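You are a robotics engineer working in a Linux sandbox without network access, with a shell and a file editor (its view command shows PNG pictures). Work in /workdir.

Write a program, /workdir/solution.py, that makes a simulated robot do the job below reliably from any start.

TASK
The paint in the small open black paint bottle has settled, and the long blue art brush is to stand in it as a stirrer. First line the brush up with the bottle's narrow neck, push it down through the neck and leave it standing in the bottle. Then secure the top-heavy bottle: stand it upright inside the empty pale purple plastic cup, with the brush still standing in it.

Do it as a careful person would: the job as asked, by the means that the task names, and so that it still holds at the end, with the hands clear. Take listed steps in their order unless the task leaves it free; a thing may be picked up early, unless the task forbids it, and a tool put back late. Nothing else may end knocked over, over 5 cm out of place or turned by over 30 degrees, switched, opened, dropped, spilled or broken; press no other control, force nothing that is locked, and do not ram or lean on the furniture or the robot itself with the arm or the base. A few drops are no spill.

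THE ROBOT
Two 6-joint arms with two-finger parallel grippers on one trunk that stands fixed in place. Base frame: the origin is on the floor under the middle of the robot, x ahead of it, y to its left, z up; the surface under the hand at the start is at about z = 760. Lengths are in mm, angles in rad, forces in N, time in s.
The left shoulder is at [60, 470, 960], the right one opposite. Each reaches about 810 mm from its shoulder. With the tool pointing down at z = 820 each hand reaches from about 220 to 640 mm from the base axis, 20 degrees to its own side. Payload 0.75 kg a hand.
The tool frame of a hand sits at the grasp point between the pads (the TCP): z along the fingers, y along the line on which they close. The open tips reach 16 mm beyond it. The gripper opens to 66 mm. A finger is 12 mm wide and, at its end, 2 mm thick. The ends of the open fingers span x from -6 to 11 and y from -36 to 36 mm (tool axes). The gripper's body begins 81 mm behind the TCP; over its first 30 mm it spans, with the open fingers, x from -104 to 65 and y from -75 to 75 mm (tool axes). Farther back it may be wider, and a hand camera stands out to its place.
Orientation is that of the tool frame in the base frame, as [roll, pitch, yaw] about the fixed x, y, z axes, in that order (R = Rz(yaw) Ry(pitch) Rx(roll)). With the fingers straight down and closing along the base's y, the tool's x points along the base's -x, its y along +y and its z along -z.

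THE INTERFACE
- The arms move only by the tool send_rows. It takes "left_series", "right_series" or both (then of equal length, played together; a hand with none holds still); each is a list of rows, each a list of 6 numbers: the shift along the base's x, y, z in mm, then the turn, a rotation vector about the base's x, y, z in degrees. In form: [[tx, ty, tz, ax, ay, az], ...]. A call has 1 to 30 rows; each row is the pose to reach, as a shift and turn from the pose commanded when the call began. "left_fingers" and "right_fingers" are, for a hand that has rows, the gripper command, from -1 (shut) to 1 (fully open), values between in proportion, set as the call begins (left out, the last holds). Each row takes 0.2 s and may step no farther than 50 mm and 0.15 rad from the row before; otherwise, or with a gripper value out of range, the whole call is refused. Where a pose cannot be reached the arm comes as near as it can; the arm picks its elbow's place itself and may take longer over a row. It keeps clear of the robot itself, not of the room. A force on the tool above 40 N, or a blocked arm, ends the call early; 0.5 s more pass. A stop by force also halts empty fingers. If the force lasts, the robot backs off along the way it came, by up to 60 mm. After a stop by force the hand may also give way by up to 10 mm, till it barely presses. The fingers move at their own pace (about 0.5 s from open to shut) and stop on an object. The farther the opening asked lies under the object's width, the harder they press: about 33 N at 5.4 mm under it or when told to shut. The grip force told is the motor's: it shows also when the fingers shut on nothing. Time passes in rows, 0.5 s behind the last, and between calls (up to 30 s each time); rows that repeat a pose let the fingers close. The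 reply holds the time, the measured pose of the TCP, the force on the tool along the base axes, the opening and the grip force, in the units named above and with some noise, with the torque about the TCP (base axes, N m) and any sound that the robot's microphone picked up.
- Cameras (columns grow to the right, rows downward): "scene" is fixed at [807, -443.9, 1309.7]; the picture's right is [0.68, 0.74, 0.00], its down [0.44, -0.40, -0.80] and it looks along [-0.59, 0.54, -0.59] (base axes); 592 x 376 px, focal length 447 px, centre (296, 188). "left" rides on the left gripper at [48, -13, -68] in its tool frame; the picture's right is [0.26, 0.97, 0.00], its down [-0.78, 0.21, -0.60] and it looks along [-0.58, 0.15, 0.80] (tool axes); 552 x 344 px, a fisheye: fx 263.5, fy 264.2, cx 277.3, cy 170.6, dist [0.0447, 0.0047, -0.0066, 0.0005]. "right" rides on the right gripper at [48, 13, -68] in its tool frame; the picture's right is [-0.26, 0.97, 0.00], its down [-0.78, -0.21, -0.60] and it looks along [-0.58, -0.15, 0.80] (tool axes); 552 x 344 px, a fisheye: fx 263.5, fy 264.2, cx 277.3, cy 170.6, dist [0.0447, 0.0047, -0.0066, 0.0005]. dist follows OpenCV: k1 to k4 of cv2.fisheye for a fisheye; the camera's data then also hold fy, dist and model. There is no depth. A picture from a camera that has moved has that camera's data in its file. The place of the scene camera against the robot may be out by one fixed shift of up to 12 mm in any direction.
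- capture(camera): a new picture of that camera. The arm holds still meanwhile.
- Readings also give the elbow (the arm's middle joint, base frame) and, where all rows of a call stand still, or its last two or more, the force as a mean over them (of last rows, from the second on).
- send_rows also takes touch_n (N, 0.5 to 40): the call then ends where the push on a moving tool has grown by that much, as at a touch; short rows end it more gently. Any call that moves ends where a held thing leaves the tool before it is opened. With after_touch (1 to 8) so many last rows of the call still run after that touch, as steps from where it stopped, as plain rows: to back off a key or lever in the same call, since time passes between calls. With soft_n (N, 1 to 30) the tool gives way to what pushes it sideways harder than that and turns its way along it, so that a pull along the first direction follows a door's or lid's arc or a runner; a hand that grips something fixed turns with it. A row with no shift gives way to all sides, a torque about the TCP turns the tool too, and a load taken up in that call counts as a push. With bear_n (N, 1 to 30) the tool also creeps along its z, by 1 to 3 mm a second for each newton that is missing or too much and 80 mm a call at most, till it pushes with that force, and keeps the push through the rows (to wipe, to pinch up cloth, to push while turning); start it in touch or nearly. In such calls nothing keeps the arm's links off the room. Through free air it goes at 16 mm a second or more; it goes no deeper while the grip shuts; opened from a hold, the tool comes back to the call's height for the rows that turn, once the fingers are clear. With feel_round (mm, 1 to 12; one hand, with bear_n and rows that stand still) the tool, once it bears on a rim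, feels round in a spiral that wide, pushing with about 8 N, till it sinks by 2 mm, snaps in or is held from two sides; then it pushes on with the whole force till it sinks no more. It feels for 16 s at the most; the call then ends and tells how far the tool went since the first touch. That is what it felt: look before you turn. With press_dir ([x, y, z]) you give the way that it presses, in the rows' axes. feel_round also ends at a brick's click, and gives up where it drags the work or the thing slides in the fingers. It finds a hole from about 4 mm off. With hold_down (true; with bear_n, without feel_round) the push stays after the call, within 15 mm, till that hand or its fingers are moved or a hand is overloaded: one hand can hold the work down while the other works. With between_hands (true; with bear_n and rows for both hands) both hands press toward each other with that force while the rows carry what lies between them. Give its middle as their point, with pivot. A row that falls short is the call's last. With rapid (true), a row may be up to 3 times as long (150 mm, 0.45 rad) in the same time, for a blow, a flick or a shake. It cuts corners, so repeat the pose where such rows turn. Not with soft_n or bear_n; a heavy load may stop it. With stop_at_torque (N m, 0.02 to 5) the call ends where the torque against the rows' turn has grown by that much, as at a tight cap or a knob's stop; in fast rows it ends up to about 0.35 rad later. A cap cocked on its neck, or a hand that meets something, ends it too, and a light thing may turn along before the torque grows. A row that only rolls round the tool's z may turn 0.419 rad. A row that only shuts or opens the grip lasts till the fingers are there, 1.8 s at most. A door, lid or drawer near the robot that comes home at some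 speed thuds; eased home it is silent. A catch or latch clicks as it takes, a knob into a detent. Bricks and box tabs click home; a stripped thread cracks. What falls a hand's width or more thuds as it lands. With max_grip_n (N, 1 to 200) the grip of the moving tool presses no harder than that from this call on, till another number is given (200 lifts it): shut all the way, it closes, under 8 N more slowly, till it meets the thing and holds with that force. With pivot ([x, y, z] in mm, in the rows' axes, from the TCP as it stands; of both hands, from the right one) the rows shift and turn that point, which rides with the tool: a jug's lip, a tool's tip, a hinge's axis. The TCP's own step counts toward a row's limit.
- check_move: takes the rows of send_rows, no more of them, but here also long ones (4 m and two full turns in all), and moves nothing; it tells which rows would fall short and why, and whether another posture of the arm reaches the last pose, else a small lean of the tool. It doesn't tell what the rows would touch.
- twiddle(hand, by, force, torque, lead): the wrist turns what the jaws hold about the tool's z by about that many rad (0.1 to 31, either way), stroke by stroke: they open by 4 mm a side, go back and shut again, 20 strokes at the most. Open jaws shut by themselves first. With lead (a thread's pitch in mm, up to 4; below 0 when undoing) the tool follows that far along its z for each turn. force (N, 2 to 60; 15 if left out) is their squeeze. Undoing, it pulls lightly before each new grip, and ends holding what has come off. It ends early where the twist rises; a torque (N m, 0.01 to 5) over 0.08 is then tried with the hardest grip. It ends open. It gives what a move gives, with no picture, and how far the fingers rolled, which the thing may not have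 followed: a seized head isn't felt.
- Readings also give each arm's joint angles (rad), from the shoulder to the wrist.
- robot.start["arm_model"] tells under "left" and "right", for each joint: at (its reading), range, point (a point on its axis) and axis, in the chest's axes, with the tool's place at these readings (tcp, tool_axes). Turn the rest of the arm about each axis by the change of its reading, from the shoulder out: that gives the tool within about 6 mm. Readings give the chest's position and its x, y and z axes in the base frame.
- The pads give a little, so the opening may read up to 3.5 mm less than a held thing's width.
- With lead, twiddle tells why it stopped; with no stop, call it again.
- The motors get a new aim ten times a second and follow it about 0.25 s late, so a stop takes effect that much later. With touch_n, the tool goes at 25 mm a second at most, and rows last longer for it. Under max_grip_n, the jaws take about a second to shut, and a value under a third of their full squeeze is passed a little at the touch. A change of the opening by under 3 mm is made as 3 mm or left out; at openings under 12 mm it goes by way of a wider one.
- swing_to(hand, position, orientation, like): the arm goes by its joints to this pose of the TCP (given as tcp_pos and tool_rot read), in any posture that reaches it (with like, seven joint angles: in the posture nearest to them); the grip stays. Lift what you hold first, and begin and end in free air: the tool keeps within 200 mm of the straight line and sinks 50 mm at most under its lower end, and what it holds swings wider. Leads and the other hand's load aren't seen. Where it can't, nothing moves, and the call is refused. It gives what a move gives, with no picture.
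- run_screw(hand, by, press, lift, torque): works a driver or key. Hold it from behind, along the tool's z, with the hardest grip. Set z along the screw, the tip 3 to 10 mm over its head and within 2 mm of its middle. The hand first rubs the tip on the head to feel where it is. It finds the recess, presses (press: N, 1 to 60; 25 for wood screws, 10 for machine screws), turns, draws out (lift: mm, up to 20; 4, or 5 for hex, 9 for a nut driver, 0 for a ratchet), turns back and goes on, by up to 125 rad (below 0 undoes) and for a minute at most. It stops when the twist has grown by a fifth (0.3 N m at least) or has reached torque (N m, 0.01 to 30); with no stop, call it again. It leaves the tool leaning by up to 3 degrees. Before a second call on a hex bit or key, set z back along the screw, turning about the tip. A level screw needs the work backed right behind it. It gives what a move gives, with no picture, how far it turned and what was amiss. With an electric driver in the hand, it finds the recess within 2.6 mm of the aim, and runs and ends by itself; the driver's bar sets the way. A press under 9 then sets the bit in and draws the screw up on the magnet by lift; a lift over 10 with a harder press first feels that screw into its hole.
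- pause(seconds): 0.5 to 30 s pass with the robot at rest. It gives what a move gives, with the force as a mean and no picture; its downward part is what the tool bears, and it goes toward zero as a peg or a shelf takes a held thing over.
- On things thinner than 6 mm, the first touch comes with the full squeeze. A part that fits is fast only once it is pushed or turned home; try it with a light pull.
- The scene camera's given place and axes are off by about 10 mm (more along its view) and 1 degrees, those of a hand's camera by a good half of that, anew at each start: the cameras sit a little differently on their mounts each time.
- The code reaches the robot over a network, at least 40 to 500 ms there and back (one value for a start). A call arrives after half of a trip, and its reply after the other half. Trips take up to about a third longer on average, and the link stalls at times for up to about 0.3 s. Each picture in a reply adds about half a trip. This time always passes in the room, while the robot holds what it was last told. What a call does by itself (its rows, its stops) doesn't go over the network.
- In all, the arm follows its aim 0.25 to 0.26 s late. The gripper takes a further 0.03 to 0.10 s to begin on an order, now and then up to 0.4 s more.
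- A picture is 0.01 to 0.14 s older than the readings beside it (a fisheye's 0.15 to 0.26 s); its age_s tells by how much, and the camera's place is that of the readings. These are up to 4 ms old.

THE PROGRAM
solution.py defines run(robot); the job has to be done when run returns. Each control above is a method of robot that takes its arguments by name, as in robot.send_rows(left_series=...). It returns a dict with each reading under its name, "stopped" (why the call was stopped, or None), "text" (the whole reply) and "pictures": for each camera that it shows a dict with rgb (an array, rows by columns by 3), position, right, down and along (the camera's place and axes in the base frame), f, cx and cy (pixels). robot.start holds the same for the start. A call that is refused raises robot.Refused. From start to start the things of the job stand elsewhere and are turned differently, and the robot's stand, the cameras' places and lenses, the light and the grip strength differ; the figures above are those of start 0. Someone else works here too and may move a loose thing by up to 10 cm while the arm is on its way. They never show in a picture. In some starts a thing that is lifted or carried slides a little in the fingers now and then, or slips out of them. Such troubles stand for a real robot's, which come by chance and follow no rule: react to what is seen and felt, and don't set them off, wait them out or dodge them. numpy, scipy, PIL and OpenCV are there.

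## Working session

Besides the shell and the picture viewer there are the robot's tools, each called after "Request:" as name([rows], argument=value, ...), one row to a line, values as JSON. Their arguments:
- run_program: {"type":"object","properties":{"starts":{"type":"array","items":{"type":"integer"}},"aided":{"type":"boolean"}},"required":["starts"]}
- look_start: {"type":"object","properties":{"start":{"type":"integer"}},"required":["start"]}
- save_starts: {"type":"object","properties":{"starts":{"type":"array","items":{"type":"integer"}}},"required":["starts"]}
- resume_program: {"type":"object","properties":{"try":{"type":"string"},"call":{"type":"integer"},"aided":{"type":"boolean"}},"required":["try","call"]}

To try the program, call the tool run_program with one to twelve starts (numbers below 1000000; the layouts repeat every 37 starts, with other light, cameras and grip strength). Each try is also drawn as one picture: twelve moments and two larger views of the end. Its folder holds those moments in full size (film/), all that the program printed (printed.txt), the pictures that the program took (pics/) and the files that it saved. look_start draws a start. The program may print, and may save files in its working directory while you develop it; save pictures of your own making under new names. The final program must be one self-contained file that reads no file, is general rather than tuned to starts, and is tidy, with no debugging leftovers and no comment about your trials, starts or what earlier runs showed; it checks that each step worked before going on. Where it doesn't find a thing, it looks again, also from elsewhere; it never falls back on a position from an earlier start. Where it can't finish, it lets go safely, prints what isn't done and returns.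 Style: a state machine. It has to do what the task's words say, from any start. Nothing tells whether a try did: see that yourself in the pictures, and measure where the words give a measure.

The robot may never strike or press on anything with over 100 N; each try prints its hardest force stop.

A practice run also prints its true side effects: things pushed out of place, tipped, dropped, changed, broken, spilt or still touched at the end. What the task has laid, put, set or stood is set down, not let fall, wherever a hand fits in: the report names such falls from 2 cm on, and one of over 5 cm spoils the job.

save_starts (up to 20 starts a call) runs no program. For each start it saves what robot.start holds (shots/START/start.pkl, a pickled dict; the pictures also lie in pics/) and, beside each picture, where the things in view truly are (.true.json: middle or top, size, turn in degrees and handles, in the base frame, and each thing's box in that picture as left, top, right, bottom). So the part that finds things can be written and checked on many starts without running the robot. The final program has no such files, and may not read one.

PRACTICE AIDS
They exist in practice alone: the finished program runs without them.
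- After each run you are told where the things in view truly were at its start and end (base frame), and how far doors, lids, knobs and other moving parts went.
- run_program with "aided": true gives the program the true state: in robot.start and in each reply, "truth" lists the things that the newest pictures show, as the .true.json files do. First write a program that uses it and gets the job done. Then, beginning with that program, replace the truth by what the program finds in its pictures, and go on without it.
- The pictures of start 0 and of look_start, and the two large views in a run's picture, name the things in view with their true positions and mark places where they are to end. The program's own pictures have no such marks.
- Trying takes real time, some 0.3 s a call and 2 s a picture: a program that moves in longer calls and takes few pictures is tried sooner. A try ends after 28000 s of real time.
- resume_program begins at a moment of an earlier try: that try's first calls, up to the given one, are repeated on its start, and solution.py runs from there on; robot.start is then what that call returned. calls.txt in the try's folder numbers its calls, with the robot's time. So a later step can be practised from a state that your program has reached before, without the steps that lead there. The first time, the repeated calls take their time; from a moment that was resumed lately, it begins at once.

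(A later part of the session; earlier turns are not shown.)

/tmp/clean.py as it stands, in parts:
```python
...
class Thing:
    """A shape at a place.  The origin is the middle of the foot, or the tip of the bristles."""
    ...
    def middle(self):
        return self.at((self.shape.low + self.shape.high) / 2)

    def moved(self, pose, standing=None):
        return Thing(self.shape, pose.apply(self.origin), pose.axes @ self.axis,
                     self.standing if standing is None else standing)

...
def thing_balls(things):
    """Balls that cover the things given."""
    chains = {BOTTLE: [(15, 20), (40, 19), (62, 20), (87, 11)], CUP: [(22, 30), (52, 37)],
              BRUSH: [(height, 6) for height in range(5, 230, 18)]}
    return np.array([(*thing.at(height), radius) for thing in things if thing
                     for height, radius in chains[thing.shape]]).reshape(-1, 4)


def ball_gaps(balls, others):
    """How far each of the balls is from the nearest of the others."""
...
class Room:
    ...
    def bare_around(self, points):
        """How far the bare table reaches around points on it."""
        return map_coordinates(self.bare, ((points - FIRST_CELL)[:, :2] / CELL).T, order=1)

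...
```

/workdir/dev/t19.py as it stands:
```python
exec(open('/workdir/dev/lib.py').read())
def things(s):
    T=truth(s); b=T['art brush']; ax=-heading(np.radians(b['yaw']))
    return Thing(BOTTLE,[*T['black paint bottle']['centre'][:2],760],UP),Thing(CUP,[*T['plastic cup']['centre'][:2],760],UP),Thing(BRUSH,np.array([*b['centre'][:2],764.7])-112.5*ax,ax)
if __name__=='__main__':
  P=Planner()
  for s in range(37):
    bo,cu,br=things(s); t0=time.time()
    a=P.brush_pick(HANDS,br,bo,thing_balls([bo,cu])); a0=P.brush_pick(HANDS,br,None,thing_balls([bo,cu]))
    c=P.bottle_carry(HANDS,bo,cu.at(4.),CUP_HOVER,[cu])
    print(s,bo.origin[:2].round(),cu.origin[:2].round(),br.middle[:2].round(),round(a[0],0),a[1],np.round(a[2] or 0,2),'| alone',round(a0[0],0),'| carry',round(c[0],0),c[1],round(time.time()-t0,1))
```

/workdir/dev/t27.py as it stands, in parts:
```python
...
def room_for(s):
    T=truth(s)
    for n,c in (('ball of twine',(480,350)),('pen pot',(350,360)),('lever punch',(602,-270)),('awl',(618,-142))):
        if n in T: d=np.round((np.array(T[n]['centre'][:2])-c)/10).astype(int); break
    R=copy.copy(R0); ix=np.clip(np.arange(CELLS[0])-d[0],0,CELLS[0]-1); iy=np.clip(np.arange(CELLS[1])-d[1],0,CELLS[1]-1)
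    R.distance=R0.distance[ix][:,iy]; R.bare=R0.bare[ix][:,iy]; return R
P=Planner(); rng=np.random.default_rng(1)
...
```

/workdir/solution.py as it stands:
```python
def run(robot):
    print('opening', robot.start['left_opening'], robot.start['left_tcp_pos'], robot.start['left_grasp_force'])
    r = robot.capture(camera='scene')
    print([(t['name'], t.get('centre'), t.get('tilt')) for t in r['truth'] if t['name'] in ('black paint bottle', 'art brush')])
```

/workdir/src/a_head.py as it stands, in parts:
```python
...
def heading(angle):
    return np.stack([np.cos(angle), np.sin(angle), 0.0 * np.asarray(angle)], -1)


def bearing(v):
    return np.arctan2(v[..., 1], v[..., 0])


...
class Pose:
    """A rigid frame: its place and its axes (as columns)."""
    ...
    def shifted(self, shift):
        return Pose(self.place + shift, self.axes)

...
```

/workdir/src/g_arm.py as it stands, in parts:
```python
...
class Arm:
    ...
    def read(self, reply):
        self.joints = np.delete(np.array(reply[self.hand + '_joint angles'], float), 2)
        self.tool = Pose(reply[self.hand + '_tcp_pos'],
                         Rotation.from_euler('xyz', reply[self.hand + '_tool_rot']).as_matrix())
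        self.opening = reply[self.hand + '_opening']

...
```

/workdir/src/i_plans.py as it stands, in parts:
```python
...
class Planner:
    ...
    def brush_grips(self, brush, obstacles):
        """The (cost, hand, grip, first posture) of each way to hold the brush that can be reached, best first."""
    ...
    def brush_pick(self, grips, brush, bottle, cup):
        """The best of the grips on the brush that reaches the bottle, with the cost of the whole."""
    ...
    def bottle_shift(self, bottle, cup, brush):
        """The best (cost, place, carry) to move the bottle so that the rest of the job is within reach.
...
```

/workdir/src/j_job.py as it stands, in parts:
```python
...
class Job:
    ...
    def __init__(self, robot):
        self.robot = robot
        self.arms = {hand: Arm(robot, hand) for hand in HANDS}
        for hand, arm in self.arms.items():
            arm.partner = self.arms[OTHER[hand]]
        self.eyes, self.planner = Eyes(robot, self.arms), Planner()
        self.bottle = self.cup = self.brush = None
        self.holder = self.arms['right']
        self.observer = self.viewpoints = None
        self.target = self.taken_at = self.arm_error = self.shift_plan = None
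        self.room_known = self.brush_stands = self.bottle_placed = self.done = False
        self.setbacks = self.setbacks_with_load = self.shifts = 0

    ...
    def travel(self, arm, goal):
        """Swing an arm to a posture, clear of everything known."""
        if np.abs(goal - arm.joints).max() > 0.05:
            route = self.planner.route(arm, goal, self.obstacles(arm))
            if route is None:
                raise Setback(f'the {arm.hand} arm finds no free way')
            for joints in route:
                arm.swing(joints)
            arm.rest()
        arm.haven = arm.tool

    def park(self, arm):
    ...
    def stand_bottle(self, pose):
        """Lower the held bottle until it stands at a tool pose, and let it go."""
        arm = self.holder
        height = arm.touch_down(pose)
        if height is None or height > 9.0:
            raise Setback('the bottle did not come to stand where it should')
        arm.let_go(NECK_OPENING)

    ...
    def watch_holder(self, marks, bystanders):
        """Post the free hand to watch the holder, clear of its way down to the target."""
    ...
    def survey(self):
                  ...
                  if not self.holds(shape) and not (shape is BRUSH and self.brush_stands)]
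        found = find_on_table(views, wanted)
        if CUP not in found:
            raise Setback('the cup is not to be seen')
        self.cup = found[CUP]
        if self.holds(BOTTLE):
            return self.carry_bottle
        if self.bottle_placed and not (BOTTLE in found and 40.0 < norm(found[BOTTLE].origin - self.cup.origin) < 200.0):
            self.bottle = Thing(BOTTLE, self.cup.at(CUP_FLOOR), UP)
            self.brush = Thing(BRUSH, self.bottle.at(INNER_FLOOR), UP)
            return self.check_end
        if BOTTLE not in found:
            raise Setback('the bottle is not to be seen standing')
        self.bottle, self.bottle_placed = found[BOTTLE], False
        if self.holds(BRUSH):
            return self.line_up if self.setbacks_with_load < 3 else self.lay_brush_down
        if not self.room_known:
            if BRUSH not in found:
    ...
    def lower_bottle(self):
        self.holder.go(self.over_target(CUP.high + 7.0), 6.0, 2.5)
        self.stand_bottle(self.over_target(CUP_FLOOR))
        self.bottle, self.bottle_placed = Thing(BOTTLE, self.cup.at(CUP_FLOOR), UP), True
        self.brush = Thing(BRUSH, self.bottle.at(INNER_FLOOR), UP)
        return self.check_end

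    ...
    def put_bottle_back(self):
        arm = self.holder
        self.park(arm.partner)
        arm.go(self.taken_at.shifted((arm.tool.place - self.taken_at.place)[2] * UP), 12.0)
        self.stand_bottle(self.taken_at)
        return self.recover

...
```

```bash
cd /workdir && python - <<'E'
def sub(f,a,b):
    s=open('src/'+f).read(); assert s.count(a)==1,(f,a,s.count(a)); open('src/'+f,'w').write(s.replace(a,b))
sub('j_job.py',"""        arm.haven = arm.tool
        self.watch_holder(self.cup.at""","""        arm.haven, self.bottle_at_cup = arm.tool, True
        self.watch_holder(self.cup.at""")
sub('j_job.py',"""        self.bottle, self.bottle_placed = Thing(BOTTLE, self.cup.at(CUP_FLOOR), UP), True
""","""        self.bottle = Thing(BOTTLE, self.cup.at(CUP_FLOOR), UP)
""")
sub('j_job.py',"""        self.stand_bottle(self.taken_at)
        return self.recover""","""        self.bottle_at_cup = False
        self.stand_bottle(self.taken_at)
        return self.recover""")
s=open('src/j_job.py').read().replace('bottle_placed','bottle_at_cup'); open('src/j_job.py','w').write(s)
E
./mk; grep -n bottle_at_cup solution.py; cat dev/t27.py
```

```text
1876 solution.py
1460:        self.room_known = self.brush_stands = self.bottle_at_cup = self.done = False
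1672:        if self.bottle_at_cup and not (BOTTLE in found and 40.0 < norm(found[BOTTLE].origin - self.cup.origin) < 200.0):
1678:        self.bottle, self.bottle_at_cup = found[BOTTLE], False
1794:        arm.haven, self.bottle_at_cup = arm.tool, True
1846:        self.bottle_at_cup = False
exec(open('/workdir/dev/st.py').read())
exec(open('/workdir/dev/t19.py').read().split("if __name__")[0].split('\n',1)[1])
R0=Room(*roomviews('022_start21')[:2])
def room_for(s):
    T=truth(s)
    for n,c in (('ball of twine',(480,350)),('pen pot',(350,360)),('lever punch',(602,-270)),('awl',(618,-142))):
        if n in T: d=np.round((np.array(T[n]['centre'][:2])-c)/10).astype(int); break
    R=copy.copy(R0); ix=np.clip(np.arange(CELLS[0])-d[0],0,CELLS[0]-1); iy=np.clip(np.arange(CELLS[1])-d[1],0,CELLS[1]-1)
    R.distance=R0.distance[ix][:,iy]; R.bare=R0.bare[ix][:,iy]; return R
P=Planner(); rng=np.random.default_rng(1)
def one(s,bo,cu,br,quiet=False):
    t0=time.time(); G=P.brush_grips(br,thing_balls([bo,cu])); a=P.brush_pick(G,br,bo,cu)
    c=P.bottle_carry(bo,cu.at(4.),CUP_HOVER,[cu]); sh=''
    if a[0]>130 or c[0]>130: z=P.bottle_shift(bo,cu,br); sh=(round(z[0]),(z[1]-bo.origin)[:2].round().tolist(),z[2][1]) if np.isfinite(z[0]) else 'NONE'
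    if sh or not quiet or a[0]>50 or c[0]>50: print(s,bo.origin[:2].round(),cu.origin[:2].round(),br.middle[:2].round(),round(a[0],0),a[1],np.round(a[2] or 0,2),'| alone',G and round(G[0][0],0),'| carry',round(c[0],0),c[1],np.round(c[2:5] if c[1] else 0,2),sh,round(time.time()-t0,1))
if __name__=='__main__':
  for s in range(37):
    bo,cu,br=things(s); P.room=room_for(s)
    if sys.argv[1]=='0': one(s,bo,cu,br,len(sys.argv)>2); continue
    for k in range(3):
        for _ in range(200):
            T=[bo,cu,br]; T[k]=T[k].moved(Pose().turned(UP*rng.uniform(-.4,.4),T[k].middle).shifted(heading(rng.uniform(0,7))*rng.uniform(50,100)))
            B=thing_balls([T[k]])
            if ball_gaps(B,thing_balls(T[:k]+T[k+1:])).min()>15 and 290<T[k].middle[0]<560 and (P.room.bare_around(B[:,:3])-B[:,3]).min()>5: break
        else: continue
        one((s,k),*T,True)
```

```bash
cd /workdir && cat > dev/t41.py <<'E'
src=open('/workdir/dev/t27.py').read().split("if __name__")[0]; exec(src)
rng=np.random.default_rng(int(sys.argv[1])); n=bad=shift=0
for s in range(37):
    bo,cu,br=things(s); P.room=room_for(s)
    for rep in range(3):
        for _ in range(200):
            b=br.moved(Pose().shifted(heading(rng.uniform(0,7))*rng.uniform(60,100))); B=thing_balls([b])
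            if ball_gaps(B,thing_balls([bo,cu])).min()>0 and B[:,0].min()>250 and (P.room.bare_around(B[:,:3])-B[:,3]).min()>0: break
        else: continue
        n+=1; G=P.brush_grips(b,thing_balls([bo,cu])); a=P.brush_pick(G,b,bo,cu)[0]
        if a>160:
            shift+=1
            if a>300:
                z=P.bottle_shift(bo,cu,b)[0]
                print(s,bo.origin[:2].round(),cu.origin[:2].round(),b.middle[:2].round(),round(np.degrees(bearing(b.axis))),'pick',round(a,0),'alone',G and round(G[0][0],0),'shift',round(z,0),flush=True)
                bad+=not np.isfinite(min(a,z))
print(n,'cases',shift,'awkward',bad,'infeasible')
E
export OMP_NUM_THREADS=1 OPENBLAS_NUM_THREADS=1; (timeout 560 python dev/t41.py 1 > /tmp/a1.txt 2>&1 &) ; timeout 560 python dev/t41.py 2 > /tmp/a2.txt 2>&1; sleep 5; cat /tmp/a1.txt /tmp/a2.txt
```

```text
Traceback (most recent call last):
  File "/workdir/dev/t41.py", line 1, in <module>
    src=open('/workdir/dev/t27.py').read().split("if __name__")[0]; exec(src)
                                                                    ~~~~^^^^^
  File "<string>", line 2
    exec(open('/workdir/dev/t19.py').read().split("
                                                  ^
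SyntaxError: unterminated string literal (detected at line 2)
Traceback (most recent call last):
  File "/workdir/dev/t41.py", line 1, in <module>
    src=open('/workdir/dev/t27.py').read().split("if __name__")[0]; exec(src)
                                                                    ~~~~^^^^^
  File "<string>", line 2
    exec(open('/workdir/dev/t19.py').read().split("
                                                  ^
SyntaxError: unterminated string literal (detected at line 2)
```

```bash
cd /workdir && sed -i "1s/.*/exec(open('\/workdir\/dev\/t27.py').read().rsplit('if __name__',1)[0])/" dev/t41.py
export OMP_NUM_THREADS=1 OPENBLAS_NUM_THREADS=1; (timeout 560 python dev/t41.py 1 > /tmp/a1.txt 2>&1 &) ; timeout 560 python dev/t41.py 2 > /tmp/a2.txt 2>&1; sleep 15; cat /tmp/a1.txt /tmp/a2.txt
```

```text
0 [450. 191.] [413.  37.] [491. -24.] 111 pick 316.0 alone 72.0 shift 534.0
2 [500. 195.] [397.  -4.] [ 522. -225.] 83 pick inf alone 50.0 shift 144.0
2 [500. 195.] [397.  -4.] [ 390. -189.] 83 pick inf alone 6.0 shift 102.0
2 [500. 195.] [397.  -4.] [ 566. -126.] 83 pick inf alone 86.0 shift 195.0
4 [500. 181.] [388. 142.] [476. -21.] -58 pick 312.0 alone 66.0 shift 187.0
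9 [480. 199.] [327. 101.] [435. -34.] -42 pick 364.0 alone 22.0 shift 174.0
9 [480. 199.] [327. 101.] [ 456. -109.] -42 pick 399.0 alone 12.0 shift 167.0
9 [480. 199.] [327. 101.] [ 433. -134.] -42 pick 348.0 alone 6.0 shift 166.0
12 [442.  89.] [325.  24.] [394.  56.] 94 pick inf alone [] shift 86.0
12 [442.  89.] [325.  24.] [408.  64.] 94 pick inf alone 288.0 shift 74.0
111 cases 17 awkward 0 infeasible
2 [500. 195.] [397.  -4.] [ 532. -120.] 83 pick inf alone 40.0 shift 135.0
2 [500. 195.] [397.  -4.] [500. -70.] 83 pick inf alone 34.0 shift 190.0
2 [500. 195.] [397.  -4.] [ 490. -258.] 83 pick inf alone 5.0 shift 93.0
4 [500. 181.] [388. 142.] [ 477. -159.] -58 pick 315.0 alone 48.0 shift 184.0
9 [480. 199.] [327. 101.] [407. -33.] -42 pick 300.0 alone 13.0 shift 165.0
9 [480. 199.] [327. 101.] [471. -83.] -42 pick 385.0 alone 14.0 shift 166.0
9 [480. 199.] [327. 101.] [435. -64.] -42 pick 350.0 alone 7.0 shift 160.0
10 [441.  55.] [416. -98.] [ 522. -138.] 10 pick 391.0 alone 77.0 shift 313.0
11 [509.  65.] [ 437. -107.] [ 388. -100.] 75 pick inf alone [] shift inf
21 [486. -72.] [300.  73.] [340.  41.] 86 pick inf alone 91.0 shift inf
24 [438. 165.] [ 346. -123.] [ 389. -108.] 91 pick 325.0 alone 321.0 shift 402.0
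111 cases 13 awkward 2 infeasible
```

```bash
cd /workdir && ./mk && cp -r src bak/src_038 && cp solution.py bak/solution_038.py && grep -n -i -E 'debug|truth|open\(|pickle|/workdir' solution.py
```

```text
1876 solution.py
```

Request:
run_program(starts=[1011,1012,1013,1014,1015,1016,1017,1018,1019,1020,1021,1022])

```text
start 1011: the program ran to its end; ended at 1132 s after 784 calls; force stops 0; side effects: none; picture: runs/038_start1011/film.png
truly, at the start (base frame, mm): art brush middle [391.0, -38.0, 765.0], turned -86.0 degrees; paint black top [442.0, 89.0, 764.0], turned 17.0 degrees; black paint bottle middle [442.0, 89.0, 808.0], turned 17.0 degrees; lilac cup top [325.0, 24.0, 764.0], turned 163.0 degrees; plastic cup middle [325.0, 24.0, 797.0], turned 163.0 degrees; punch lever middle [593.0, -170.0, 826.0], turned to -0.0 degrees (shut 0.0, open 24.0); black lacing cord middle [560.0, -5.0, 761.0]; marker pen cap middle [342.0, 438.0, 877.0], turned 90.0 degrees; marker pen cap middle [327.0, 452.0, 877.0], turned 90.0 degrees; lever punch middle [602.0, -170.0, 782.0], turned 90.0 degrees; lid middle [520.0, 240.0, 768.0], turned 90.0 degrees; awl middle [618.0, -42.0, 767.0], turned -93.0 degrees; marker pen middle [342.0, 438.0, 827.0], turned 90.0 degrees; marker pen middle [327.0, 452.0, 827.0], turned 90.0 degrees; pen pot middle [350.0, 460.0, 809.0], turned 90.0 degrees; mask cut-out middle [595.0, 95.0, 761.0], turned -180.0 degrees
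truly, at the end (base frame, mm): art brush middle [326.0, 23.0, 881.0], turned 77.0 degrees; paint black top [327.0, 24.0, 768.0], turned 31.0 degrees; black paint bottle middle [327.0, 24.0, 812.0], turned 31.0 degrees; lilac cup top [325.0, 24.0, 764.0], turned 163.0 degrees; marker pen cap middle [327.0, 452.0, 877.0], turned 90.0 degrees; marker pen cap middle [342.0, 438.0, 877.0], turned 90.0 degrees; marker pen middle [327.0, 452.0, 827.0], turned 90.0 degrees; marker pen middle [342.0, 438.0, 827.0], turned 90.0 degrees; pen pot middle [350.0, 460.0, 809.0], turned 90.0 degrees; slop tub middle [370.0, 600.0, 817.0], turned 90.0 degrees; ball of twine middle [480.0, 450.0, 795.0], turned 90.0 degrees; lid middle [600.0, 570.0, 852.0], turned 90.0 degrees; lid middle [520.0, 240.0, 768.0], turned 90.0 degrees; lid middle [600.0, 640.0, 852.0], turned 90.0 degrees
truly, parts that move: punch lever turns from 0 (shut) to 24 (open) degrees: -0 at the start, -0 to -0 on the way, -0 at the end; punch pin slides from 0 (shut) to 6 (open) mm: -0 at the start, -0 to -0 on the way, -0 at the end
pick_brush: the brush has slipped out of the fingers
pick_brush: the right arm has no straight way to its goal
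recover: the brush has slipped out of the fingers
shift_bottle: the bottle has slipped out of the fingers
shift_bottle: the bottle has slipped out of the fingers
pick_brush: the brush has slipped out of the fingers
carry_bottle: the bottle has slipped out of the fingers
carry_bottle: the bottle has slipped out of the fingers
The brush stands in the bottle, and the bottle stands in the cup.

start 1012: the program ran to its end; ended at 313 s after 252 calls; force stops 0; side effects: none; picture: runs/038_start1012/film.png
truly, at the start (base frame, mm): art brush middle [423.0, -193.0, 765.0], turned 58.0 degrees; paint black top [418.0, -10.0, 764.0], turned 17.0 degrees; black paint bottle middle [418.0, -10.0, 808.0], turned 17.0 degrees; lilac cup top [392.0, 89.0, 764.0], turned -55.0 degrees; plastic cup middle [392.0, 89.0, 797.0], turned -55.0 degrees; marker pen cap middle [342.0, 338.0, 877.0], turned 90.0 degrees; marker pen cap middle [327.0, 352.0, 877.0], turned 90.0 degrees; marker pen middle [342.0, 338.0, 827.0], turned 90.0 degrees; punch lever middle [593.0, -270.0, 826.0], turned to -0.0 degrees (shut 0.0, open 24.0); black lacing cord middle [560.0, -105.0, 761.0]; marker pen middle [327.0, 352.0, 827.0], turned 90.0 degrees; pen pot middle [350.0, 360.0, 809.0], turned 90.0 degrees; lid middle [520.0, 140.0, 768.0], turned 90.0 degrees; awl middle [618.0, -142.0, 767.0], turned -93.0 degrees; lever punch middle [602.0, -270.0, 782.0], turned 90.0 degrees; ball of twine middle [480.0, 350.0, 795.0], turned 90.0 degrees
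truly, at the end (base frame, mm): art brush middle [390.0, 87.0, 880.0], turned 58.0 degrees; paint black top [392.0, 90.0, 768.0], turned 26.0 degrees; black paint bottle middle [392.0, 90.0, 812.0], turned 26.0 degrees; lilac cup top [392.0, 89.0, 764.0], turned -55.0 degrees; marker pen cap middle [327.0, 352.0, 877.0], turned 90.0 degrees; marker pen cap middle [342.0, 338.0, 877.0], turned 90.0 degrees; marker pen middle [327.0, 352.0, 827.0], turned 90.0 degrees; marker pen middle [342.0, 338.0, 827.0], turned 90.0 degrees; slop tub middle [370.0, 500.0, 817.0], turned 90.0 degrees; pen pot middle [350.0, 360.0, 809.0], turned 90.0 degrees; ball of twine middle [480.0, 350.0, 795.0], turned 90.0 degrees; grey paint bottle middle [600.0, 470.0, 808.0], turned 90.0 degrees; punch lever middle [593.0, -270.0, 826.0], turned to -0.0 degrees (shut 0.0, open 24.0)
truly, parts that move: punch lever turns from 0 (shut) to 24 (open) degrees: -0 at the start, -0 to -0 on the way, -0 at the end; punch pin slides from 0 (shut) to 6 (open) mm: -0 at the start, -0 to -0 on the way, -0 at the end
carry_bottle: the bottle has slipped out of the fingers
The brush stands in the bottle, and the bottle stands in the cup.

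start 1013: the program ran to its end; ended at 252 s after 176 calls; force stops 0; side effects: none; picture: runs/038_start1013/film.png
truly, at the start (base frame, mm): art brush middle [483.0, -10.0, 765.0], turned -70.0 degrees; paint black top [374.0, 120.0, 764.0], turned -172.0 degrees; black paint bottle middle [374.0, 120.0, 808.0], turned -172.0 degrees; lilac cup top [374.0, 18.0, 764.0], turned 102.0 degrees; marker pen cap middle [342.0, 338.0, 877.0], turned 90.0 degrees; marker pen cap middle [327.0, 352.0, 877.0], turned 90.0 degrees; marker pen middle [342.0, 338.0, 827.0], turned 90.0 degrees; marker pen middle [327.0, 352.0, 827.0], turned 90.0 degrees; pen pot middle [350.0, 360.0, 809.0], turned 90.0 degrees; ball of twine middle [480.0, 350.0, 795.0], turned 90.0 degrees; lid middle [520.0, 140.0, 768.0], turned 90.0 degrees; plastic cup middle [374.0, 18.0, 797.0], turned 102.0 degrees; slop tub middle [370.0, 500.0, 817.0], turned 90.0 degrees; lid middle [600.0, 470.0, 852.0], turned 90.0 degrees; grey paint bottle middle [600.0, 470.0, 808.0], turned 90.0 degrees; blank tag middle [660.0, 245.0, 761.0], turned 90.0 degrees
truly, at the end (base frame, mm): art brush middle [373.0, 14.0, 881.0], turned 66.0 degrees; paint black top [374.0, 17.0, 768.0], turned -161.0 degrees; black paint bottle middle [374.0, 17.0, 812.0], turned -161.0 degrees; lilac cup top [374.0, 18.0, 764.0], turned 102.0 degrees; marker pen cap middle [327.0, 352.0, 877.0], turned 90.0 degrees; marker pen cap middle [342.0, 338.0, 877.0], turned 90.0 degrees; marker pen middle [327.0, 352.0, 827.0], turned 90.0 degrees; marker pen middle [342.0, 338.0, 827.0], turned 90.0 degrees; slop tub middle [370.0, 500.0, 817.0], turned 90.0 degrees; pen pot middle [350.0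, 360.0, 809.0], turned 90.0 degrees; ball of twine middle [480.0, 350.0, 795.0], turned 90.0 degrees; lid middle [600.0, 470.0, 852.0], turned 90.0 degrees; lid middle [600.0, 540.0, 852.0], turned 90.0 degrees; grey paint bottle middle [600.0, 470.0, 808.0], turned 90.0 degrees; punch lever middle [593.0, -270.0, 826.0], turned to -0.0 degrees (shut 0.0, open 24.0); white paint bottle middle [600.0, 540.0, 808.0], turned 90.0 degrees
truly, parts that move: punch lever turns from 0 (shut) to 24 (open) degrees: -0 at the start, -0 to -0 on the way, -0 at the end
The brush stands in the bottle, and the bottle stands in the cup.

start 1014: the program ran to its end; ended at 238 s after 188 calls; force stops 0; side effects: none; picture: runs/038_start1014/film.png
truly, at the start (base frame, mm): art brush middle [399.0, -199.0, 765.0], turned 44.0 degrees; paint black top [500.0, -34.0, 764.0], turned 62.0 degrees; black paint bottle middle [500.0, -34.0, 808.0], turned 62.0 degrees; lilac cup top [370.0, 63.0, 764.0], turned -88.0 degrees; plastic cup middle [370.0, 63.0, 797.0], turned -88.0 degrees; marker pen cap middle [342.0, 288.0, 877.0], turned 90.0 degrees; marker pen cap middle [327.0, 302.0, 877.0], turned 90.0 degrees; marker pen middle [342.0, 288.0, 827.0], turned 90.0 degrees; marker pen middle [327.0, 302.0, 827.0], turned 90.0 degrees; lid middle [520.0, 90.0, 768.0], turned 90.0 degrees; pen pot middle [350.0, 310.0, 809.0], turned 90.0 degrees; ball of twine middle [480.0, 300.0, 795.0], turned 90.0 degrees; punch lever middle [593.0, -320.0, 826.0], turned to -0.0 degrees (shut 0.0, open 24.0); black lacing cord middle [560.0, -155.0, 761.0]; mask cut-out middle [595.0, -55.0, 761.0], turned -180.0 degrees; awl middle [618.0, -192.0, 767.0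], turned -93.0 degrees
truly, at the end (base frame, mm): art brush middle [370.0, 63.0, 881.0], turned 87.0 degrees; paint black top [370.0, 65.0, 768.0], turned 81.0 degrees; black paint bottle middle [370.0, 65.0, 812.0], turned 81.0 degrees; lilac cup top [370.0, 63.0, 764.0], turned -88.0 degrees; marker pen cap middle [327.0, 302.0, 877.0], turned 90.0 degrees; marker pen cap middle [342.0, 288.0, 877.0], turned 90.0 degrees; slop tub middle [370.0, 450.0, 817.0], turned 90.0 degrees; marker pen middle [327.0, 302.0, 827.0], turned 90.0 degrees; marker pen middle [342.0, 288.0, 827.0], turned 90.0 degrees; pen pot middle [350.0, 310.0, 809.0], turned 90.0 degrees; ball of twine middle [480.0, 300.0, 795.0], turned 90.0 degrees; lid middle [600.0, 420.0, 852.0], turned 90.0 degrees; lid middle [600.0, 490.0, 852.0], turned 90.0 degrees; punch lever middle [593.0, -320.0, 826.0], turned to -0.0 degrees (shut 0.0, open 24.0); grey paint bottle middle [600.0, 420.0, 808.0], turned 90.0 degrees; white paint bottle middle [600.0, 490.0, 808.0], turned 90.0 degrees
truly, parts that move: punch lever turns from 0 (shut) to 24 (open) degrees: -0 at the start, -0 to -0 on the way, -0 at the end; punch pin slides from 0 (shut) to 6 (open) mm: -0 at the start, -0 to -0 on the way, -0 at the end
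The brush stands in the bottle, and the bottle stands in the cup.

start 1015: the program ran to its end; ended at 265 s after 185 calls; force stops 0; side effects: none; picture: runs/038_start1015/film.png
truly, at the start (base frame, mm): art brush middle [436.0, -209.0, 765.0], turned -115.0 degrees; paint black top [385.0, 94.0, 764.0], turned 58.0 degrees; black paint bottle middle [385.0, 94.0, 808.0], turned 58.0 degrees; lilac cup top [349.0, 16.0, 764.0], turned -4.0 degrees; plastic cup middle [349.0, 16.0, 797.0], turned -4.0 degrees; marker pen cap middle [342.0, 288.0, 877.0], turned 90.0 degrees; marker pen cap middle [327.0, 302.0, 877.0], turned 90.0 degrees; marker pen middle [342.0, 288.0, 827.0], turned 90.0 degrees; marker pen middle [327.0, 302.0, 827.0], turned 90.0 degrees; pen pot middle [350.0, 310.0, 809.0], turned 90.0 degrees; black lacing cord middle [560.0, -155.0, 761.0]; ball of twine middle [480.0, 300.0, 795.0], turned 90.0 degrees; lid middle [520.0, 90.0, 768.0], turned 90.0 degrees; mask cut-out middle [595.0, -55.0, 761.0], turned -180.0 degrees; awl middle [618.0, -192.0, 767.0], turned -93.0 degrees; punch lever middle [593.0, -320.0, 826.0], turned to -0.0 degrees (shut 0.0, open 24.0)
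truly, at the end (base frame, mm): art brush middle [347.0, 16.0, 881.0], turned -24.0 degrees; paint black top [349.0, 15.0, 768.0], turned 59.0 degrees; black paint bottle middle [349.0, 15.0, 812.0], turned 59.0 degrees; lilac cup top [349.0, 16.0, 764.0], turned -4.0 degrees; marker pen cap middle [327.0, 302.0, 877.0], turned 90.0 degrees; marker pen cap middle [342.0, 288.0, 877.0], turned 90.0 degrees; marker pen middle [342.0, 288.0, 827.0], turned 90.0 degrees; pen pot middle [350.0, 310.0, 809.0], turned 90.0 degrees; ball of twine middle [480.0, 300.0, 795.0], turned 90.0 degrees; punch lever middle [593.0, -320.0, 826.0], turned to -0.0 degrees (shut 0.0, open 24.0); grey paint bottle middle [600.0, 420.0, 808.0], turned 90.0 degrees
truly, parts that move: punch lever turns from 0 (shut) to 24 (open) degrees: -0 at the start, -0 to -0 on the way, -0 at the end; punch pin slides from 0 (shut) to 6 (open) mm: -0 at the start, -0 to -0 on the way, -0 at the end
The brush stands in the bottle, and the bottle stands in the cup.

start 1016: the program ran to its end; ended at 267 s after 182 calls; force stops 0; side effects: none; picture: runs/038_start1016/film.png
truly, at the start (base frame, mm): art brush middle [384.0, -42.0, 765.0], turned 33.0 degrees; paint black top [494.0, 123.0, 764.0], turned -20.0 degrees; black paint bottle middle [494.0, 123.0, 808.0], turned -20.0 degrees; lilac cup top [381.0, 176.0, 764.0], turned 44.0 degrees; marker pen cap middle [342.0, 438.0, 877.0], turned 90.0 degrees; marker pen cap middle [327.0, 452.0, 877.0], turned 90.0 degrees; marker pen middle [342.0, 438.0, 827.0], turned 90.0 degrees; marker pen middle [327.0, 452.0, 827.0], turned 90.0 degrees; plastic cup middle [381.0, 176.0, 797.0], turned 44.0 degrees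; pen pot middle [350.0, 460.0, 809.0], turned 90.0 degrees; ball of twine middle [480.0, 450.0, 795.0], turned 90.0 degrees; lid middle [520.0, 240.0, 768.0], turned 90.0 degrees; slop tub middle [370.0, 600.0, 817.0], turned 90.0 degrees; lid middle [600.0, 570.0, 852.0], turned 90.0 degrees; blank tag middle [660.0, 345.0, 761.0], turned 90.0 degrees; punch lever middle [593.0, -170.0, 826.0], turned to -0.0 degrees (shut 0.0, open 24.0)
truly, at the end (base frame, mm): art brush middle [380.0, 177.0, 881.0], turned -29.0 degrees; paint black top [382.0, 176.0, 768.0], turned -41.0 degrees; black paint bottle middle [382.0, 176.0, 812.0], turned -41.0 degrees; lilac cup top [381.0, 176.0, 764.0], turned 44.0 degrees; marker pen cap middle [327.0, 452.0, 877.0], turned 90.0 degrees; marker pen cap middle [342.0, 438.0, 877.0], turned 90.0 degrees; marker pen middle [327.0, 452.0, 827.0], turned 90.0 degrees; marker pen middle [342.0, 438.0, 827.0], turned 90.0 degrees; pen pot middle [350.0, 460.0, 809.0], turned 90.0 degrees; slop tub middle [370.0, 600.0, 817.0], turned 90.0 degrees; ball of twine middle [480.0, 450.0, 795.0], turned 90.0 degrees; plastic cup middle [381.0, 176.0, 797.0], turned 44.0 degrees; lid middle [600.0, 570.0, 852.0], turned 90.0 degrees; lid middle [600.0, 640.0, 852.0], turned 90.0 degrees
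truly, parts that move: punch lever turns from 0 (shut) to 24 (open) degrees: -0 at the start, -0 to -0 on the way, -0 at the end; punch pin slides from 0 (shut) to 6 (open) mm: -0 at the start, -0 to -0 on the way, -0 at the end
The brush stands in the bottle, and the bottle stands in the cup.

start 1017: the program ran to its end; ended at 238 s after 182 calls; force stops 0; side effects: none; picture: runs/038_start1017/film.png
truly, at the start (base frame, mm): art brush middle [420.0, -51.0, 765.0], turned 1.0 degrees; paint black top [461.0, 91.0, 764.0], turned -29.0 degrees; black paint bottle middle [461.0, 91.0, 808.0], turned -29.0 degrees; lilac cup top [322.0, 76.0, 764.0], turned -35.0 degrees; marker pen cap middle [342.0, 338.0, 877.0], turned 90.0 degrees; marker pen cap middle [327.0, 352.0, 877.0], turned 90.0 degrees; marker pen middle [342.0, 338.0, 827.0], turned 90.0 degrees; ball of twine middle [480.0, 350.0, 795.0], turned 90.0 degrees; marker pen middle [327.0, 352.0, 827.0], turned 90.0 degrees; pen pot middle [350.0, 360.0, 809.0], turned 90.0 degrees; lid middle [600.0, 470.0, 852.0], turned 90.0 degrees; slop tub middle [370.0, 500.0, 817.0], turned 90.0 degrees; grey paint bottle middle [600.0, 470.0, 808.0], turned 90.0 degrees; lid middle [520.0, 140.0, 768.0], turned 90.0 degrees; plastic cup middle [322.0, 76.0, 797.0], turned -35.0 degrees; white paint bottle middle [600.0, 540.0, 808.0], turned 90.0 degrees
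truly, at the end (base frame, mm): art brush middle [322.0, 76.0, 881.0], turned 33.0 degrees; paint black top [322.0, 76.0, 768.0], turned -51.0 degrees; black paint bottle middle [322.0, 76.0, 812.0], turned -51.0 degrees; lilac cup top [322.0, 76.0, 764.0], turned -35.0 degrees; marker pen cap middle [327.0, 352.0, 877.0], turned 90.0 degrees; marker pen cap middle [342.0, 338.0, 877.0], turned 90.0 degrees; marker pen middle [327.0, 352.0, 827.0], turned 90.0 degrees; marker pen middle [342.0, 338.0, 827.0], turned 90.0 degrees; slop tub middle [370.0, 500.0, 817.0], turned 90.0 degrees; pen pot middle [350.0, 360.0, 809.0], turned 90.0 degrees; ball of twine middle [480.0, 350.0, 795.0], turned 90.0 degrees; punch lever middle [593.0, -270.0, 826.0], turned to -0.0 degrees (shut 0.0, open 24.0)
truly, parts that move: punch lever turns from 0 (shut) to 24 (open) degrees: -0 at the start, -0 to -0 on the way, -0 at the end
The brush stands in the bottle, and the bottle stands in the cup.

start 1018: the program ran to its end; ended at 1275 s after 780 calls; force stops 0; side effects: none; picture: runs/038_start1018/film.png
truly, at the start (base frame, mm): art brush middle [470.0, -62.0, 765.0], turned -76.0 degrees; paint black top [416.0, 136.0, 764.0], turned 148.0 degrees; black paint bottle middle [416.0, 136.0, 808.0], turned 148.0 degrees; lilac cup top [328.0, 38.0, 764.0], turned 34.0 degrees; marker pen cap middle [342.0, 338.0, 877.0], turned 90.0 degrees; marker pen cap middle [327.0, 352.0, 877.0], turned 90.0 degrees; marker pen middle [342.0, 338.0, 827.0], turned 90.0 degrees; marker pen middle [327.0, 352.0, 827.0], turned 90.0 degrees; pen pot middle [350.0, 360.0, 809.0], turned 90.0 degrees; ball of twine middle [480.0, 350.0, 795.0],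 turned 90.0 degrees; slop tub middle [370.0, 500.0, 817.0], turned 90.0 degrees; lid middle [600.0, 470.0, 852.0], turned 90.0 degrees; plastic cup middle [328.0, 38.0, 797.0], turned 34.0 degrees; grey paint bottle middle [600.0, 470.0, 808.0], turned 90.0 degrees; lid middle [520.0, 140.0, 768.0], turned 90.0 degrees; white paint bottle middle [600.0, 540.0, 808.0], turned 90.0 degrees
truly, at the end (base frame, mm): art brush middle [327.0, 32.0, 880.0], turned 90.0 degrees; paint black top [326.0, 36.0, 768.0], turned 147.0 degrees; black paint bottle middle [326.0, 36.0, 812.0], turned 147.0 degrees; lilac cup top [327.0, 37.0, 764.0], turned 32.0 degrees; marker pen cap middle [327.0, 352.0, 877.0], turned 90.0 degrees; marker pen cap middle [342.0, 338.0, 877.0], turned 90.0 degrees; marker pen middle [327.0, 352.0, 827.0], turned 90.0 degrees; marker pen middle [342.0, 338.0, 827.0], turned 90.0 degrees; slop tub middle [370.0, 500.0, 817.0], turned 90.0 degrees; pen pot middle [350.0, 360.0, 809.0], turned 90.0 degrees; ball of twine middle [480.0, 350.0, 795.0], turned 90.0 degrees; punch lever middle [593.0, -270.0, 826.0], turned to -0.0 degrees (shut 0.0, open 24.0)
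truly, parts that move: punch lever turns from 0 (shut) to 24 (open) degrees: -0 at the start, -0 to -0 on the way, -0 at the end
pick_brush: the brush has slipped out of the fingers
line_up: the brush is not where it was expected
line_up: the brush is not where it was expected
line_up: the brush is not where it was expected
pick_brush: the brush has moved
pick_brush: the brush is not where it was expected
line_up: the brush has slipped out of the fingers
push_down: the brush is held up at the neck
The brush stands in the bottle, and the bottle stands in the cup.

start 1019: the program ran to its end; ended at 266 s after 181 calls; force stops 0; side effects: none; picture: runs/038_start1019/film.png
truly, at the start (base frame, mm): art brush middle [394.0, -180.0, 765.0], turned -29.0 degrees; paint black top [477.0, 85.0, 764.0], turned -102.0 degrees; black paint bottle middle [477.0, 85.0, 808.0], turned -102.0 degrees; lilac cup top [433.0, -28.0, 764.0], turned 18.0 degrees; marker pen cap middle [342.0, 238.0, 877.0], turned 90.0 degrees; marker pen cap middle [327.0, 252.0, 877.0], turned 90.0 degrees; marker pen middle [342.0, 238.0, 827.0], turned 90.0 degrees; marker pen middle [327.0, 252.0, 827.0], turned 90.0 degrees; pen pot middle [350.0, 260.0, 809.0], turned 90.0 degrees; ball of twine middle [480.0, 250.0, 795.0], turned 90.0 degrees; slop tub middle [370.0, 400.0, 817.0], turned 90.0 degrees; plastic cup middle [433.0, -28.0, 797.0], turned 18.0 degrees; lid middle [520.0, 40.0, 768.0], turned 90.0 degrees; lid middle [600.0, 370.0, 852.0], turned 90.0 degrees; black lacing cord middle [560.0, -205.0, 761.0]; grey paint bottle middle [600.0, 370.0, 808.0], turned 90.0 degrees
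truly, at the end (base frame, mm): art brush middle [436.0, -29.0, 881.0], turned 71.0 degrees; paint black top [436.0, -26.0, 768.0], turned -131.0 degrees; black paint bottle middle [436.0, -26.0, 812.0], turned -131.0 degrees; lilac cup top [433.0, -28.0, 764.0], turned 18.0 degrees; marker pen cap middle [327.0, 252.0, 877.0], turned 90.0 degrees; marker pen cap middle [342.0, 238.0, 877.0], turned 90.0 degrees; slop tub middle [370.0, 400.0, 817.0], turned 90.0 degrees; marker pen middle [327.0, 252.0, 827.0], turned 90.0 degrees; marker pen middle [342.0, 238.0, 827.0], turned 90.0 degrees; pen pot middle [350.0, 260.0, 809.0], turned 90.0 degrees; lid middle [600.0, 440.0, 852.0], turned 90.0 degrees; lid middle [600.0, 370.0, 852.0], turned 90.0 degrees; ball of twine middle [480.0, 250.0, 795.0], turned 90.0 degrees; punch lever middle [593.0, -370.0, 826.0], turned to -0.0 degrees (shut 0.0, open 24.0); white paint bottle middle [600.0, 440.0, 808.0], turned 90.0 degrees; grey paint bottle middle [600.0, 370.0, 808.0], turned 90.0 degrees
truly, parts that move: punch lever turns from 0 (shut) to 24 (open) degrees: -0 at the start, -0 to -0 on the way, -0 at the end; punch pin slides from 0 (shut) to 6 (open) mm: -0 at the start, -0 to -0 on the way, -0 at the end
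The brush stands in the bottle, and the bottle stands in the cup.

start 1020: the program ran to its end; ended at 422 s after 319 calls; force stops 0; side effects: none; picture: runs/038_start1020/film.png
truly, at the start (base frame, mm): art brush middle [421.0, 3.0, 765.0], turned -94.0 degrees; paint black top [486.0, -72.0, 764.0], turned -150.0 degrees; black paint bottle middle [486.0, -72.0, 808.0], turned -150.0 degrees; lilac cup top [300.0, 73.0, 764.0], turned -47.0 degrees; plastic cup middle [300.0, 73.0, 797.0], turned -47.0 degrees; marker pen cap middle [342.0, 338.0, 877.0], turned 90.0 degrees; marker pen cap middle [327.0, 352.0, 877.0], turned 90.0 degrees; punch lever middle [593.0, -270.0, 826.0], turned to -0.0 degrees (shut 0.0, open 24.0); marker pen middle [342.0, 338.0, 827.0], turned 90.0 degrees; marker pen middle [327.0, 352.0, 827.0], turned 90.0 degrees; black lacing cord middle [560.0, -105.0, 761.0]; lever punch middle [602.0, -270.0, 782.0], turned 90.0 degrees; pen pot middle [350.0, 360.0, 809.0], turned 90.0 degrees; awl middle [618.0, -142.0, 767.0], turned -93.0 degrees; lid middle [520.0, 140.0, 768.0], turned 90.0 degrees; mask cut-out middle [595.0, -5.0, 761.0], turned -180.0 degrees
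truly, at the end (base frame, mm): art brush middle [295.0, 75.0, 880.0], turned -36.0 degrees; paint black top [298.0, 73.0, 768.0], turned -92.0 degrees; black paint bottle middle [298.0, 73.0, 812.0], turned -92.0 degrees; lilac cup top [300.0, 73.0, 764.0], turned -47.0 degrees; marker pen cap middle [327.0, 352.0, 877.0], turned 90.0 degrees; marker pen cap middle [342.0, 338.0, 877.0], turned 90.0 degrees; marker pen middle [327.0, 352.0, 827.0], turned 90.0 degrees; marker pen middle [342.0, 338.0, 827.0], turned 90.0 degrees; pen pot middle [350.0, 360.0, 809.0], turned 90.0 degrees; ball of twine middle [480.0, 350.0, 795.0], turned 90.0 degrees; punch lever middle [593.0, -270.0, 826.0], turned to -0.0 degrees (shut 0.0, open 24.0)
truly, parts that move: punch lever turns from 0 (shut) to 24 (open) degrees: -0 at the start, -0 to -0 on the way, -0 at the end; punch pin slides from 0 (shut) to 6 (open) mm: -0 at the start, -0 to -0 on the way, -0 at the end
pick_brush: the brush is not where it was expected
pick_brush: the brush has slipped out of the fingers
The brush stands in the bottle, and the bottle stands in the cup.

start 1021: the program ran to its end; ended at 269 s after 206 calls; force stops 0; side effects: none; picture: runs/038_start1021/film.png
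truly, at the start (base frame, mm): art brush middle [420.0, -110.0, 765.0], turned 178.0 degrees; paint black top [496.0, 63.0, 764.0], turned -170.0 degrees; black paint bottle middle [496.0, 63.0, 808.0], turned -170.0 degrees; lilac cup top [339.0, -11.0, 764.0], turned 0.0 degrees; plastic cup middle [339.0, -11.0, 797.0], turned 0.0 degrees; marker pen cap middle [392.0, 388.0, 877.0], turned 90.0 degrees; marker pen cap middle [377.0, 402.0, 877.0], turned 90.0 degrees; marker pen middle [392.0, 388.0, 827.0], turned 90.0 degrees; marker pen middle [377.0, 402.0, 827.0], turned 90.0 degrees; lid middle [570.0, 190.0, 768.0], turned 90.0 degrees; pen pot middle [400.0, 410.0, 809.0], turned 90.0 degrees; ball of twine middle [530.0, 400.0, 795.0], turned 90.0 degrees; mask cut-out middle [645.0, 45.0, 761.0], turned -180.0 degrees; black lacing cord middle [610.0, -55.0, 761.0]
truly, at the end (base frame, mm): art brush middle [338.0, -16.0, 881.0], turned 32.0 degrees; paint black top [340.0, -14.0, 768.0], turned 147.0 degrees; black paint bottle middle [340.0, -14.0, 812.0], turned 147.0 degrees; lilac cup top [339.0, -11.0, 764.0], turned 0.0 degrees; marker pen cap middle [377.0, 402.0, 877.0], turned 90.0 degrees; marker pen cap middle [392.0, 388.0, 877.0], turned 90.0 degrees; marker pen middle [377.0, 402.0, 827.0], turned 90.0 degrees; marker pen middle [392.0, 388.0, 827.0], turned 90.0 degrees; pen pot middle [400.0, 410.0, 809.0], turned 90.0 degrees; slop tub middle [420.0, 550.0, 817.0], turned 90.0 degrees; ball of twine middle [530.0, 400.0, 795.0], turned 90.0 degrees
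truly, parts that move: punch lever turns from 0 (shut) to 24 (open) degrees: -0 at the start, -0 to -0 on the way, -0 at the end; punch pin slides from 0 (shut) to 6 (open) mm: -0 at the start, -0 to -0 on the way, -0 at the end
carry_bottle: the bottle is not where it was expected
The brush stands in the bottle, and the bottle stands in the cup.

start 1022: the program ran to its end; ended at 341 s after 234 calls; force stops 0; side effects: none; picture: runs/038_start1022/film.png
truly, at the start (base frame, mm): art brush middle [376.0, -169.0, 765.0], turned 109.0 degrees; paint black top [506.0, 50.0, 764.0], turned 41.0 degrees; black paint bottle middle [506.0, 50.0, 808.0], turned 41.0 degrees; lilac cup top [330.0, -4.0, 764.0], turned 63.0 degrees; marker pen cap middle [342.0, 338.0, 877.0], turned 90.0 degrees; plastic cup middle [330.0, -4.0, 797.0], turned 63.0 degrees; marker pen cap middle [327.0, 352.0, 877.0], turned 90.0 degrees; marker pen middle [342.0, 338.0, 827.0], turned 90.0 degrees; marker pen middle [327.0, 352.0, 827.0], turned 90.0 degrees; pen pot middle [350.0, 360.0, 809.0], turned 90.0 degrees; lid middle [520.0, 140.0, 768.0], turned 90.0 degrees; ball of twine middle [480.0, 350.0, 795.0], turned 90.0 degrees; black lacing cord middle [560.0, -105.0, 761.0]; punch lever middle [593.0, -270.0, 826.0], turned to -0.0 degrees (shut 0.0, open 24.0); awl middle [618.0, -142.0, 767.0], turned -93.0 degrees; mask cut-out middle [595.0, -5.0, 761.0], turned -180.0 degrees
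truly, at the end (base frame, mm): art brush middle [332.0, -6.0, 881.0], turned 73.0 degrees; paint black top [332.0, -3.0, 768.0], turned 62.0 degrees; black paint bottle middle [332.0, -3.0, 812.0], turned 62.0 degrees; lilac cup top [330.0, -4.0, 764.0], turned 63.0 degrees; marker pen cap middle [327.0, 352.0, 877.0], turned 90.0 degrees; marker pen cap middle [342.0, 338.0, 877.0], turned 90.0 degrees; marker pen middle [327.0, 352.0, 827.0], turned 90.0 degrees; marker pen middle [342.0, 338.0, 827.0], turned 90.0 degrees; slop tub middle [370.0, 500.0, 817.0], turned 90.0 degrees; pen pot middle [350.0, 360.0, 809.0], turned 90.0 degrees; ball of twine middle [480.0, 350.0, 795.0], turned 90.0 degrees; lid middle [600.0, 470.0, 852.0], turned 90.0 degrees; lid middle [600.0, 540.0, 852.0], turned 90.0 degrees; grey paint bottle middle [600.0, 470.0, 808.0], turned 90.0 degrees; punch lever middle [593.0, -270.0, 826.0], turned to -0.0 degrees (shut 0.0, open 24.0); white paint bottle middle [600.0, 540.0, 808.0], turned 90.0 degrees
truly, parts that move: punch lever turns from 0 (shut) to 24 (open) degrees: -0 at the start, -0 to -0 on the way, -0 at the end; punch pin slides from 0 (shut) to 6 (open) mm: -0 at the start, -0 to -0 on the way, -0 at the end
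pick_brush: the brush is not where it was expected
The brush stands in the bottle, and the bottle stands in the cup.
```

```bash
cd /workdir
ls runs/038_start1018/pics | wc -l; ls runs/038_start1018/pics | head -8
```

```text
344
000_left.json
000_left.png
000_right.json
000_right.png
000_scene.json
000_scene.png
007_right.json
007_right.png
```

View /workdir/runs/038_start1018/film.png

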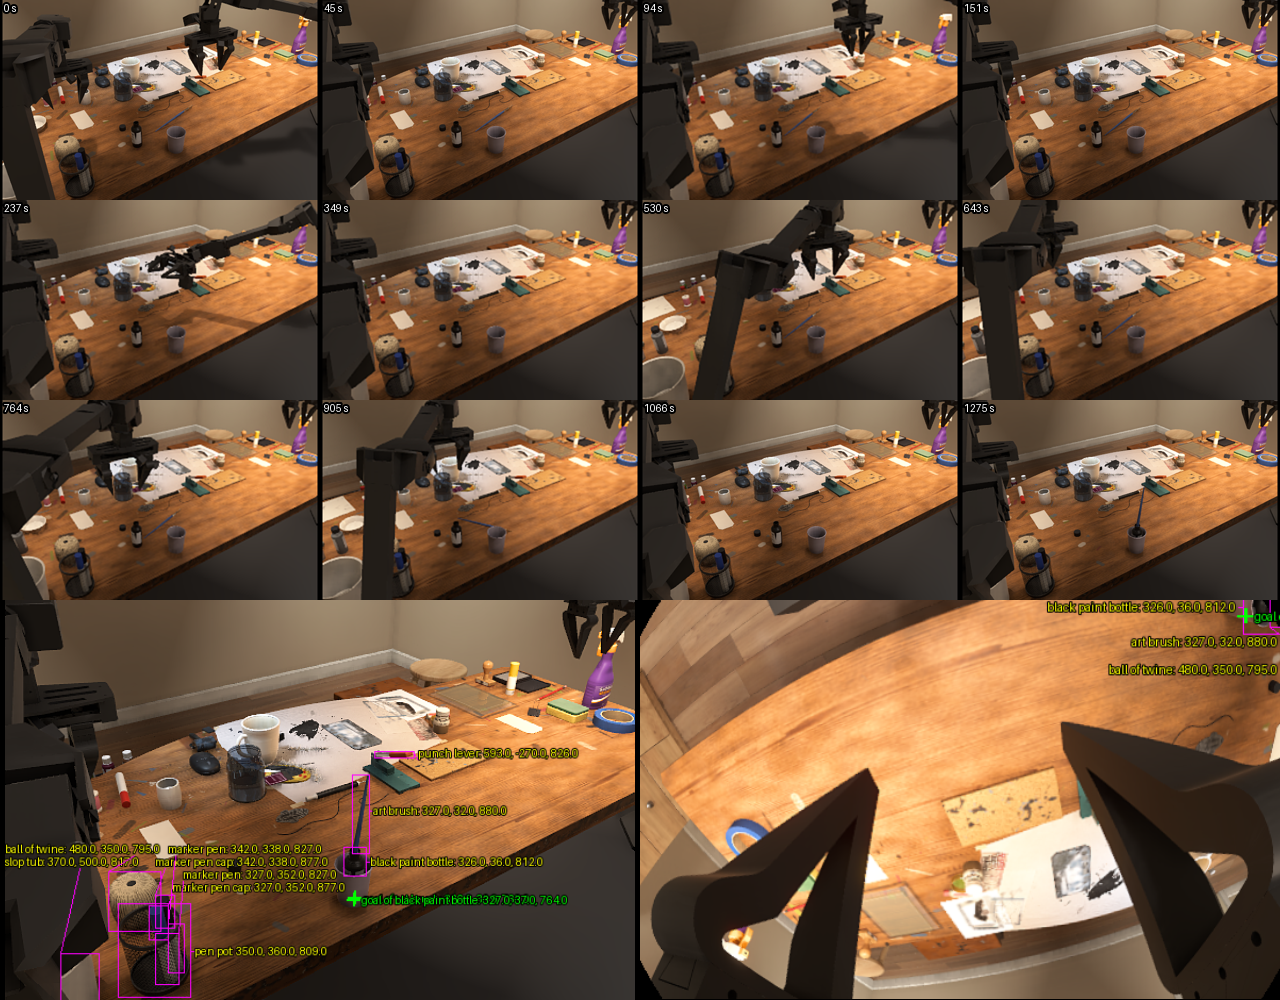

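```bash
cd /workdir && python - <<'E'
L=[l.split() for l in open('runs/038_start1018/calls.txt') if l[0].isdigit()]
import os
P={int(f[:3]):f for f in os.listdir('runs/038_start1018/pics') if f.endswith('png')}
print(' '.join(f"{l[0]}{P[int(l[0])][4]}@{float(l[1]):.0f}" for l in L if l[3]=='capture' and int(l[0]) in P and float(l[1])<1130))
print(len(P),sum(l[3]=='capture' for l in L))
E
```

```text
35l@56 38s@61 81r@129 91r@144 101l@165 162r@268 166r@274 202r@335 208r@344 246r@409 252r@418 258s@426 301r@495 303r@498 307r@504 309r@507 354r@582 384l@626 390l@635 398l@646 420r@702 422r@705 426r@711 428r@714 454l@753 464l@767 525l@875 596l@994 617l@1033 655r@1091 666r@1109 670r@1115
170 169
```

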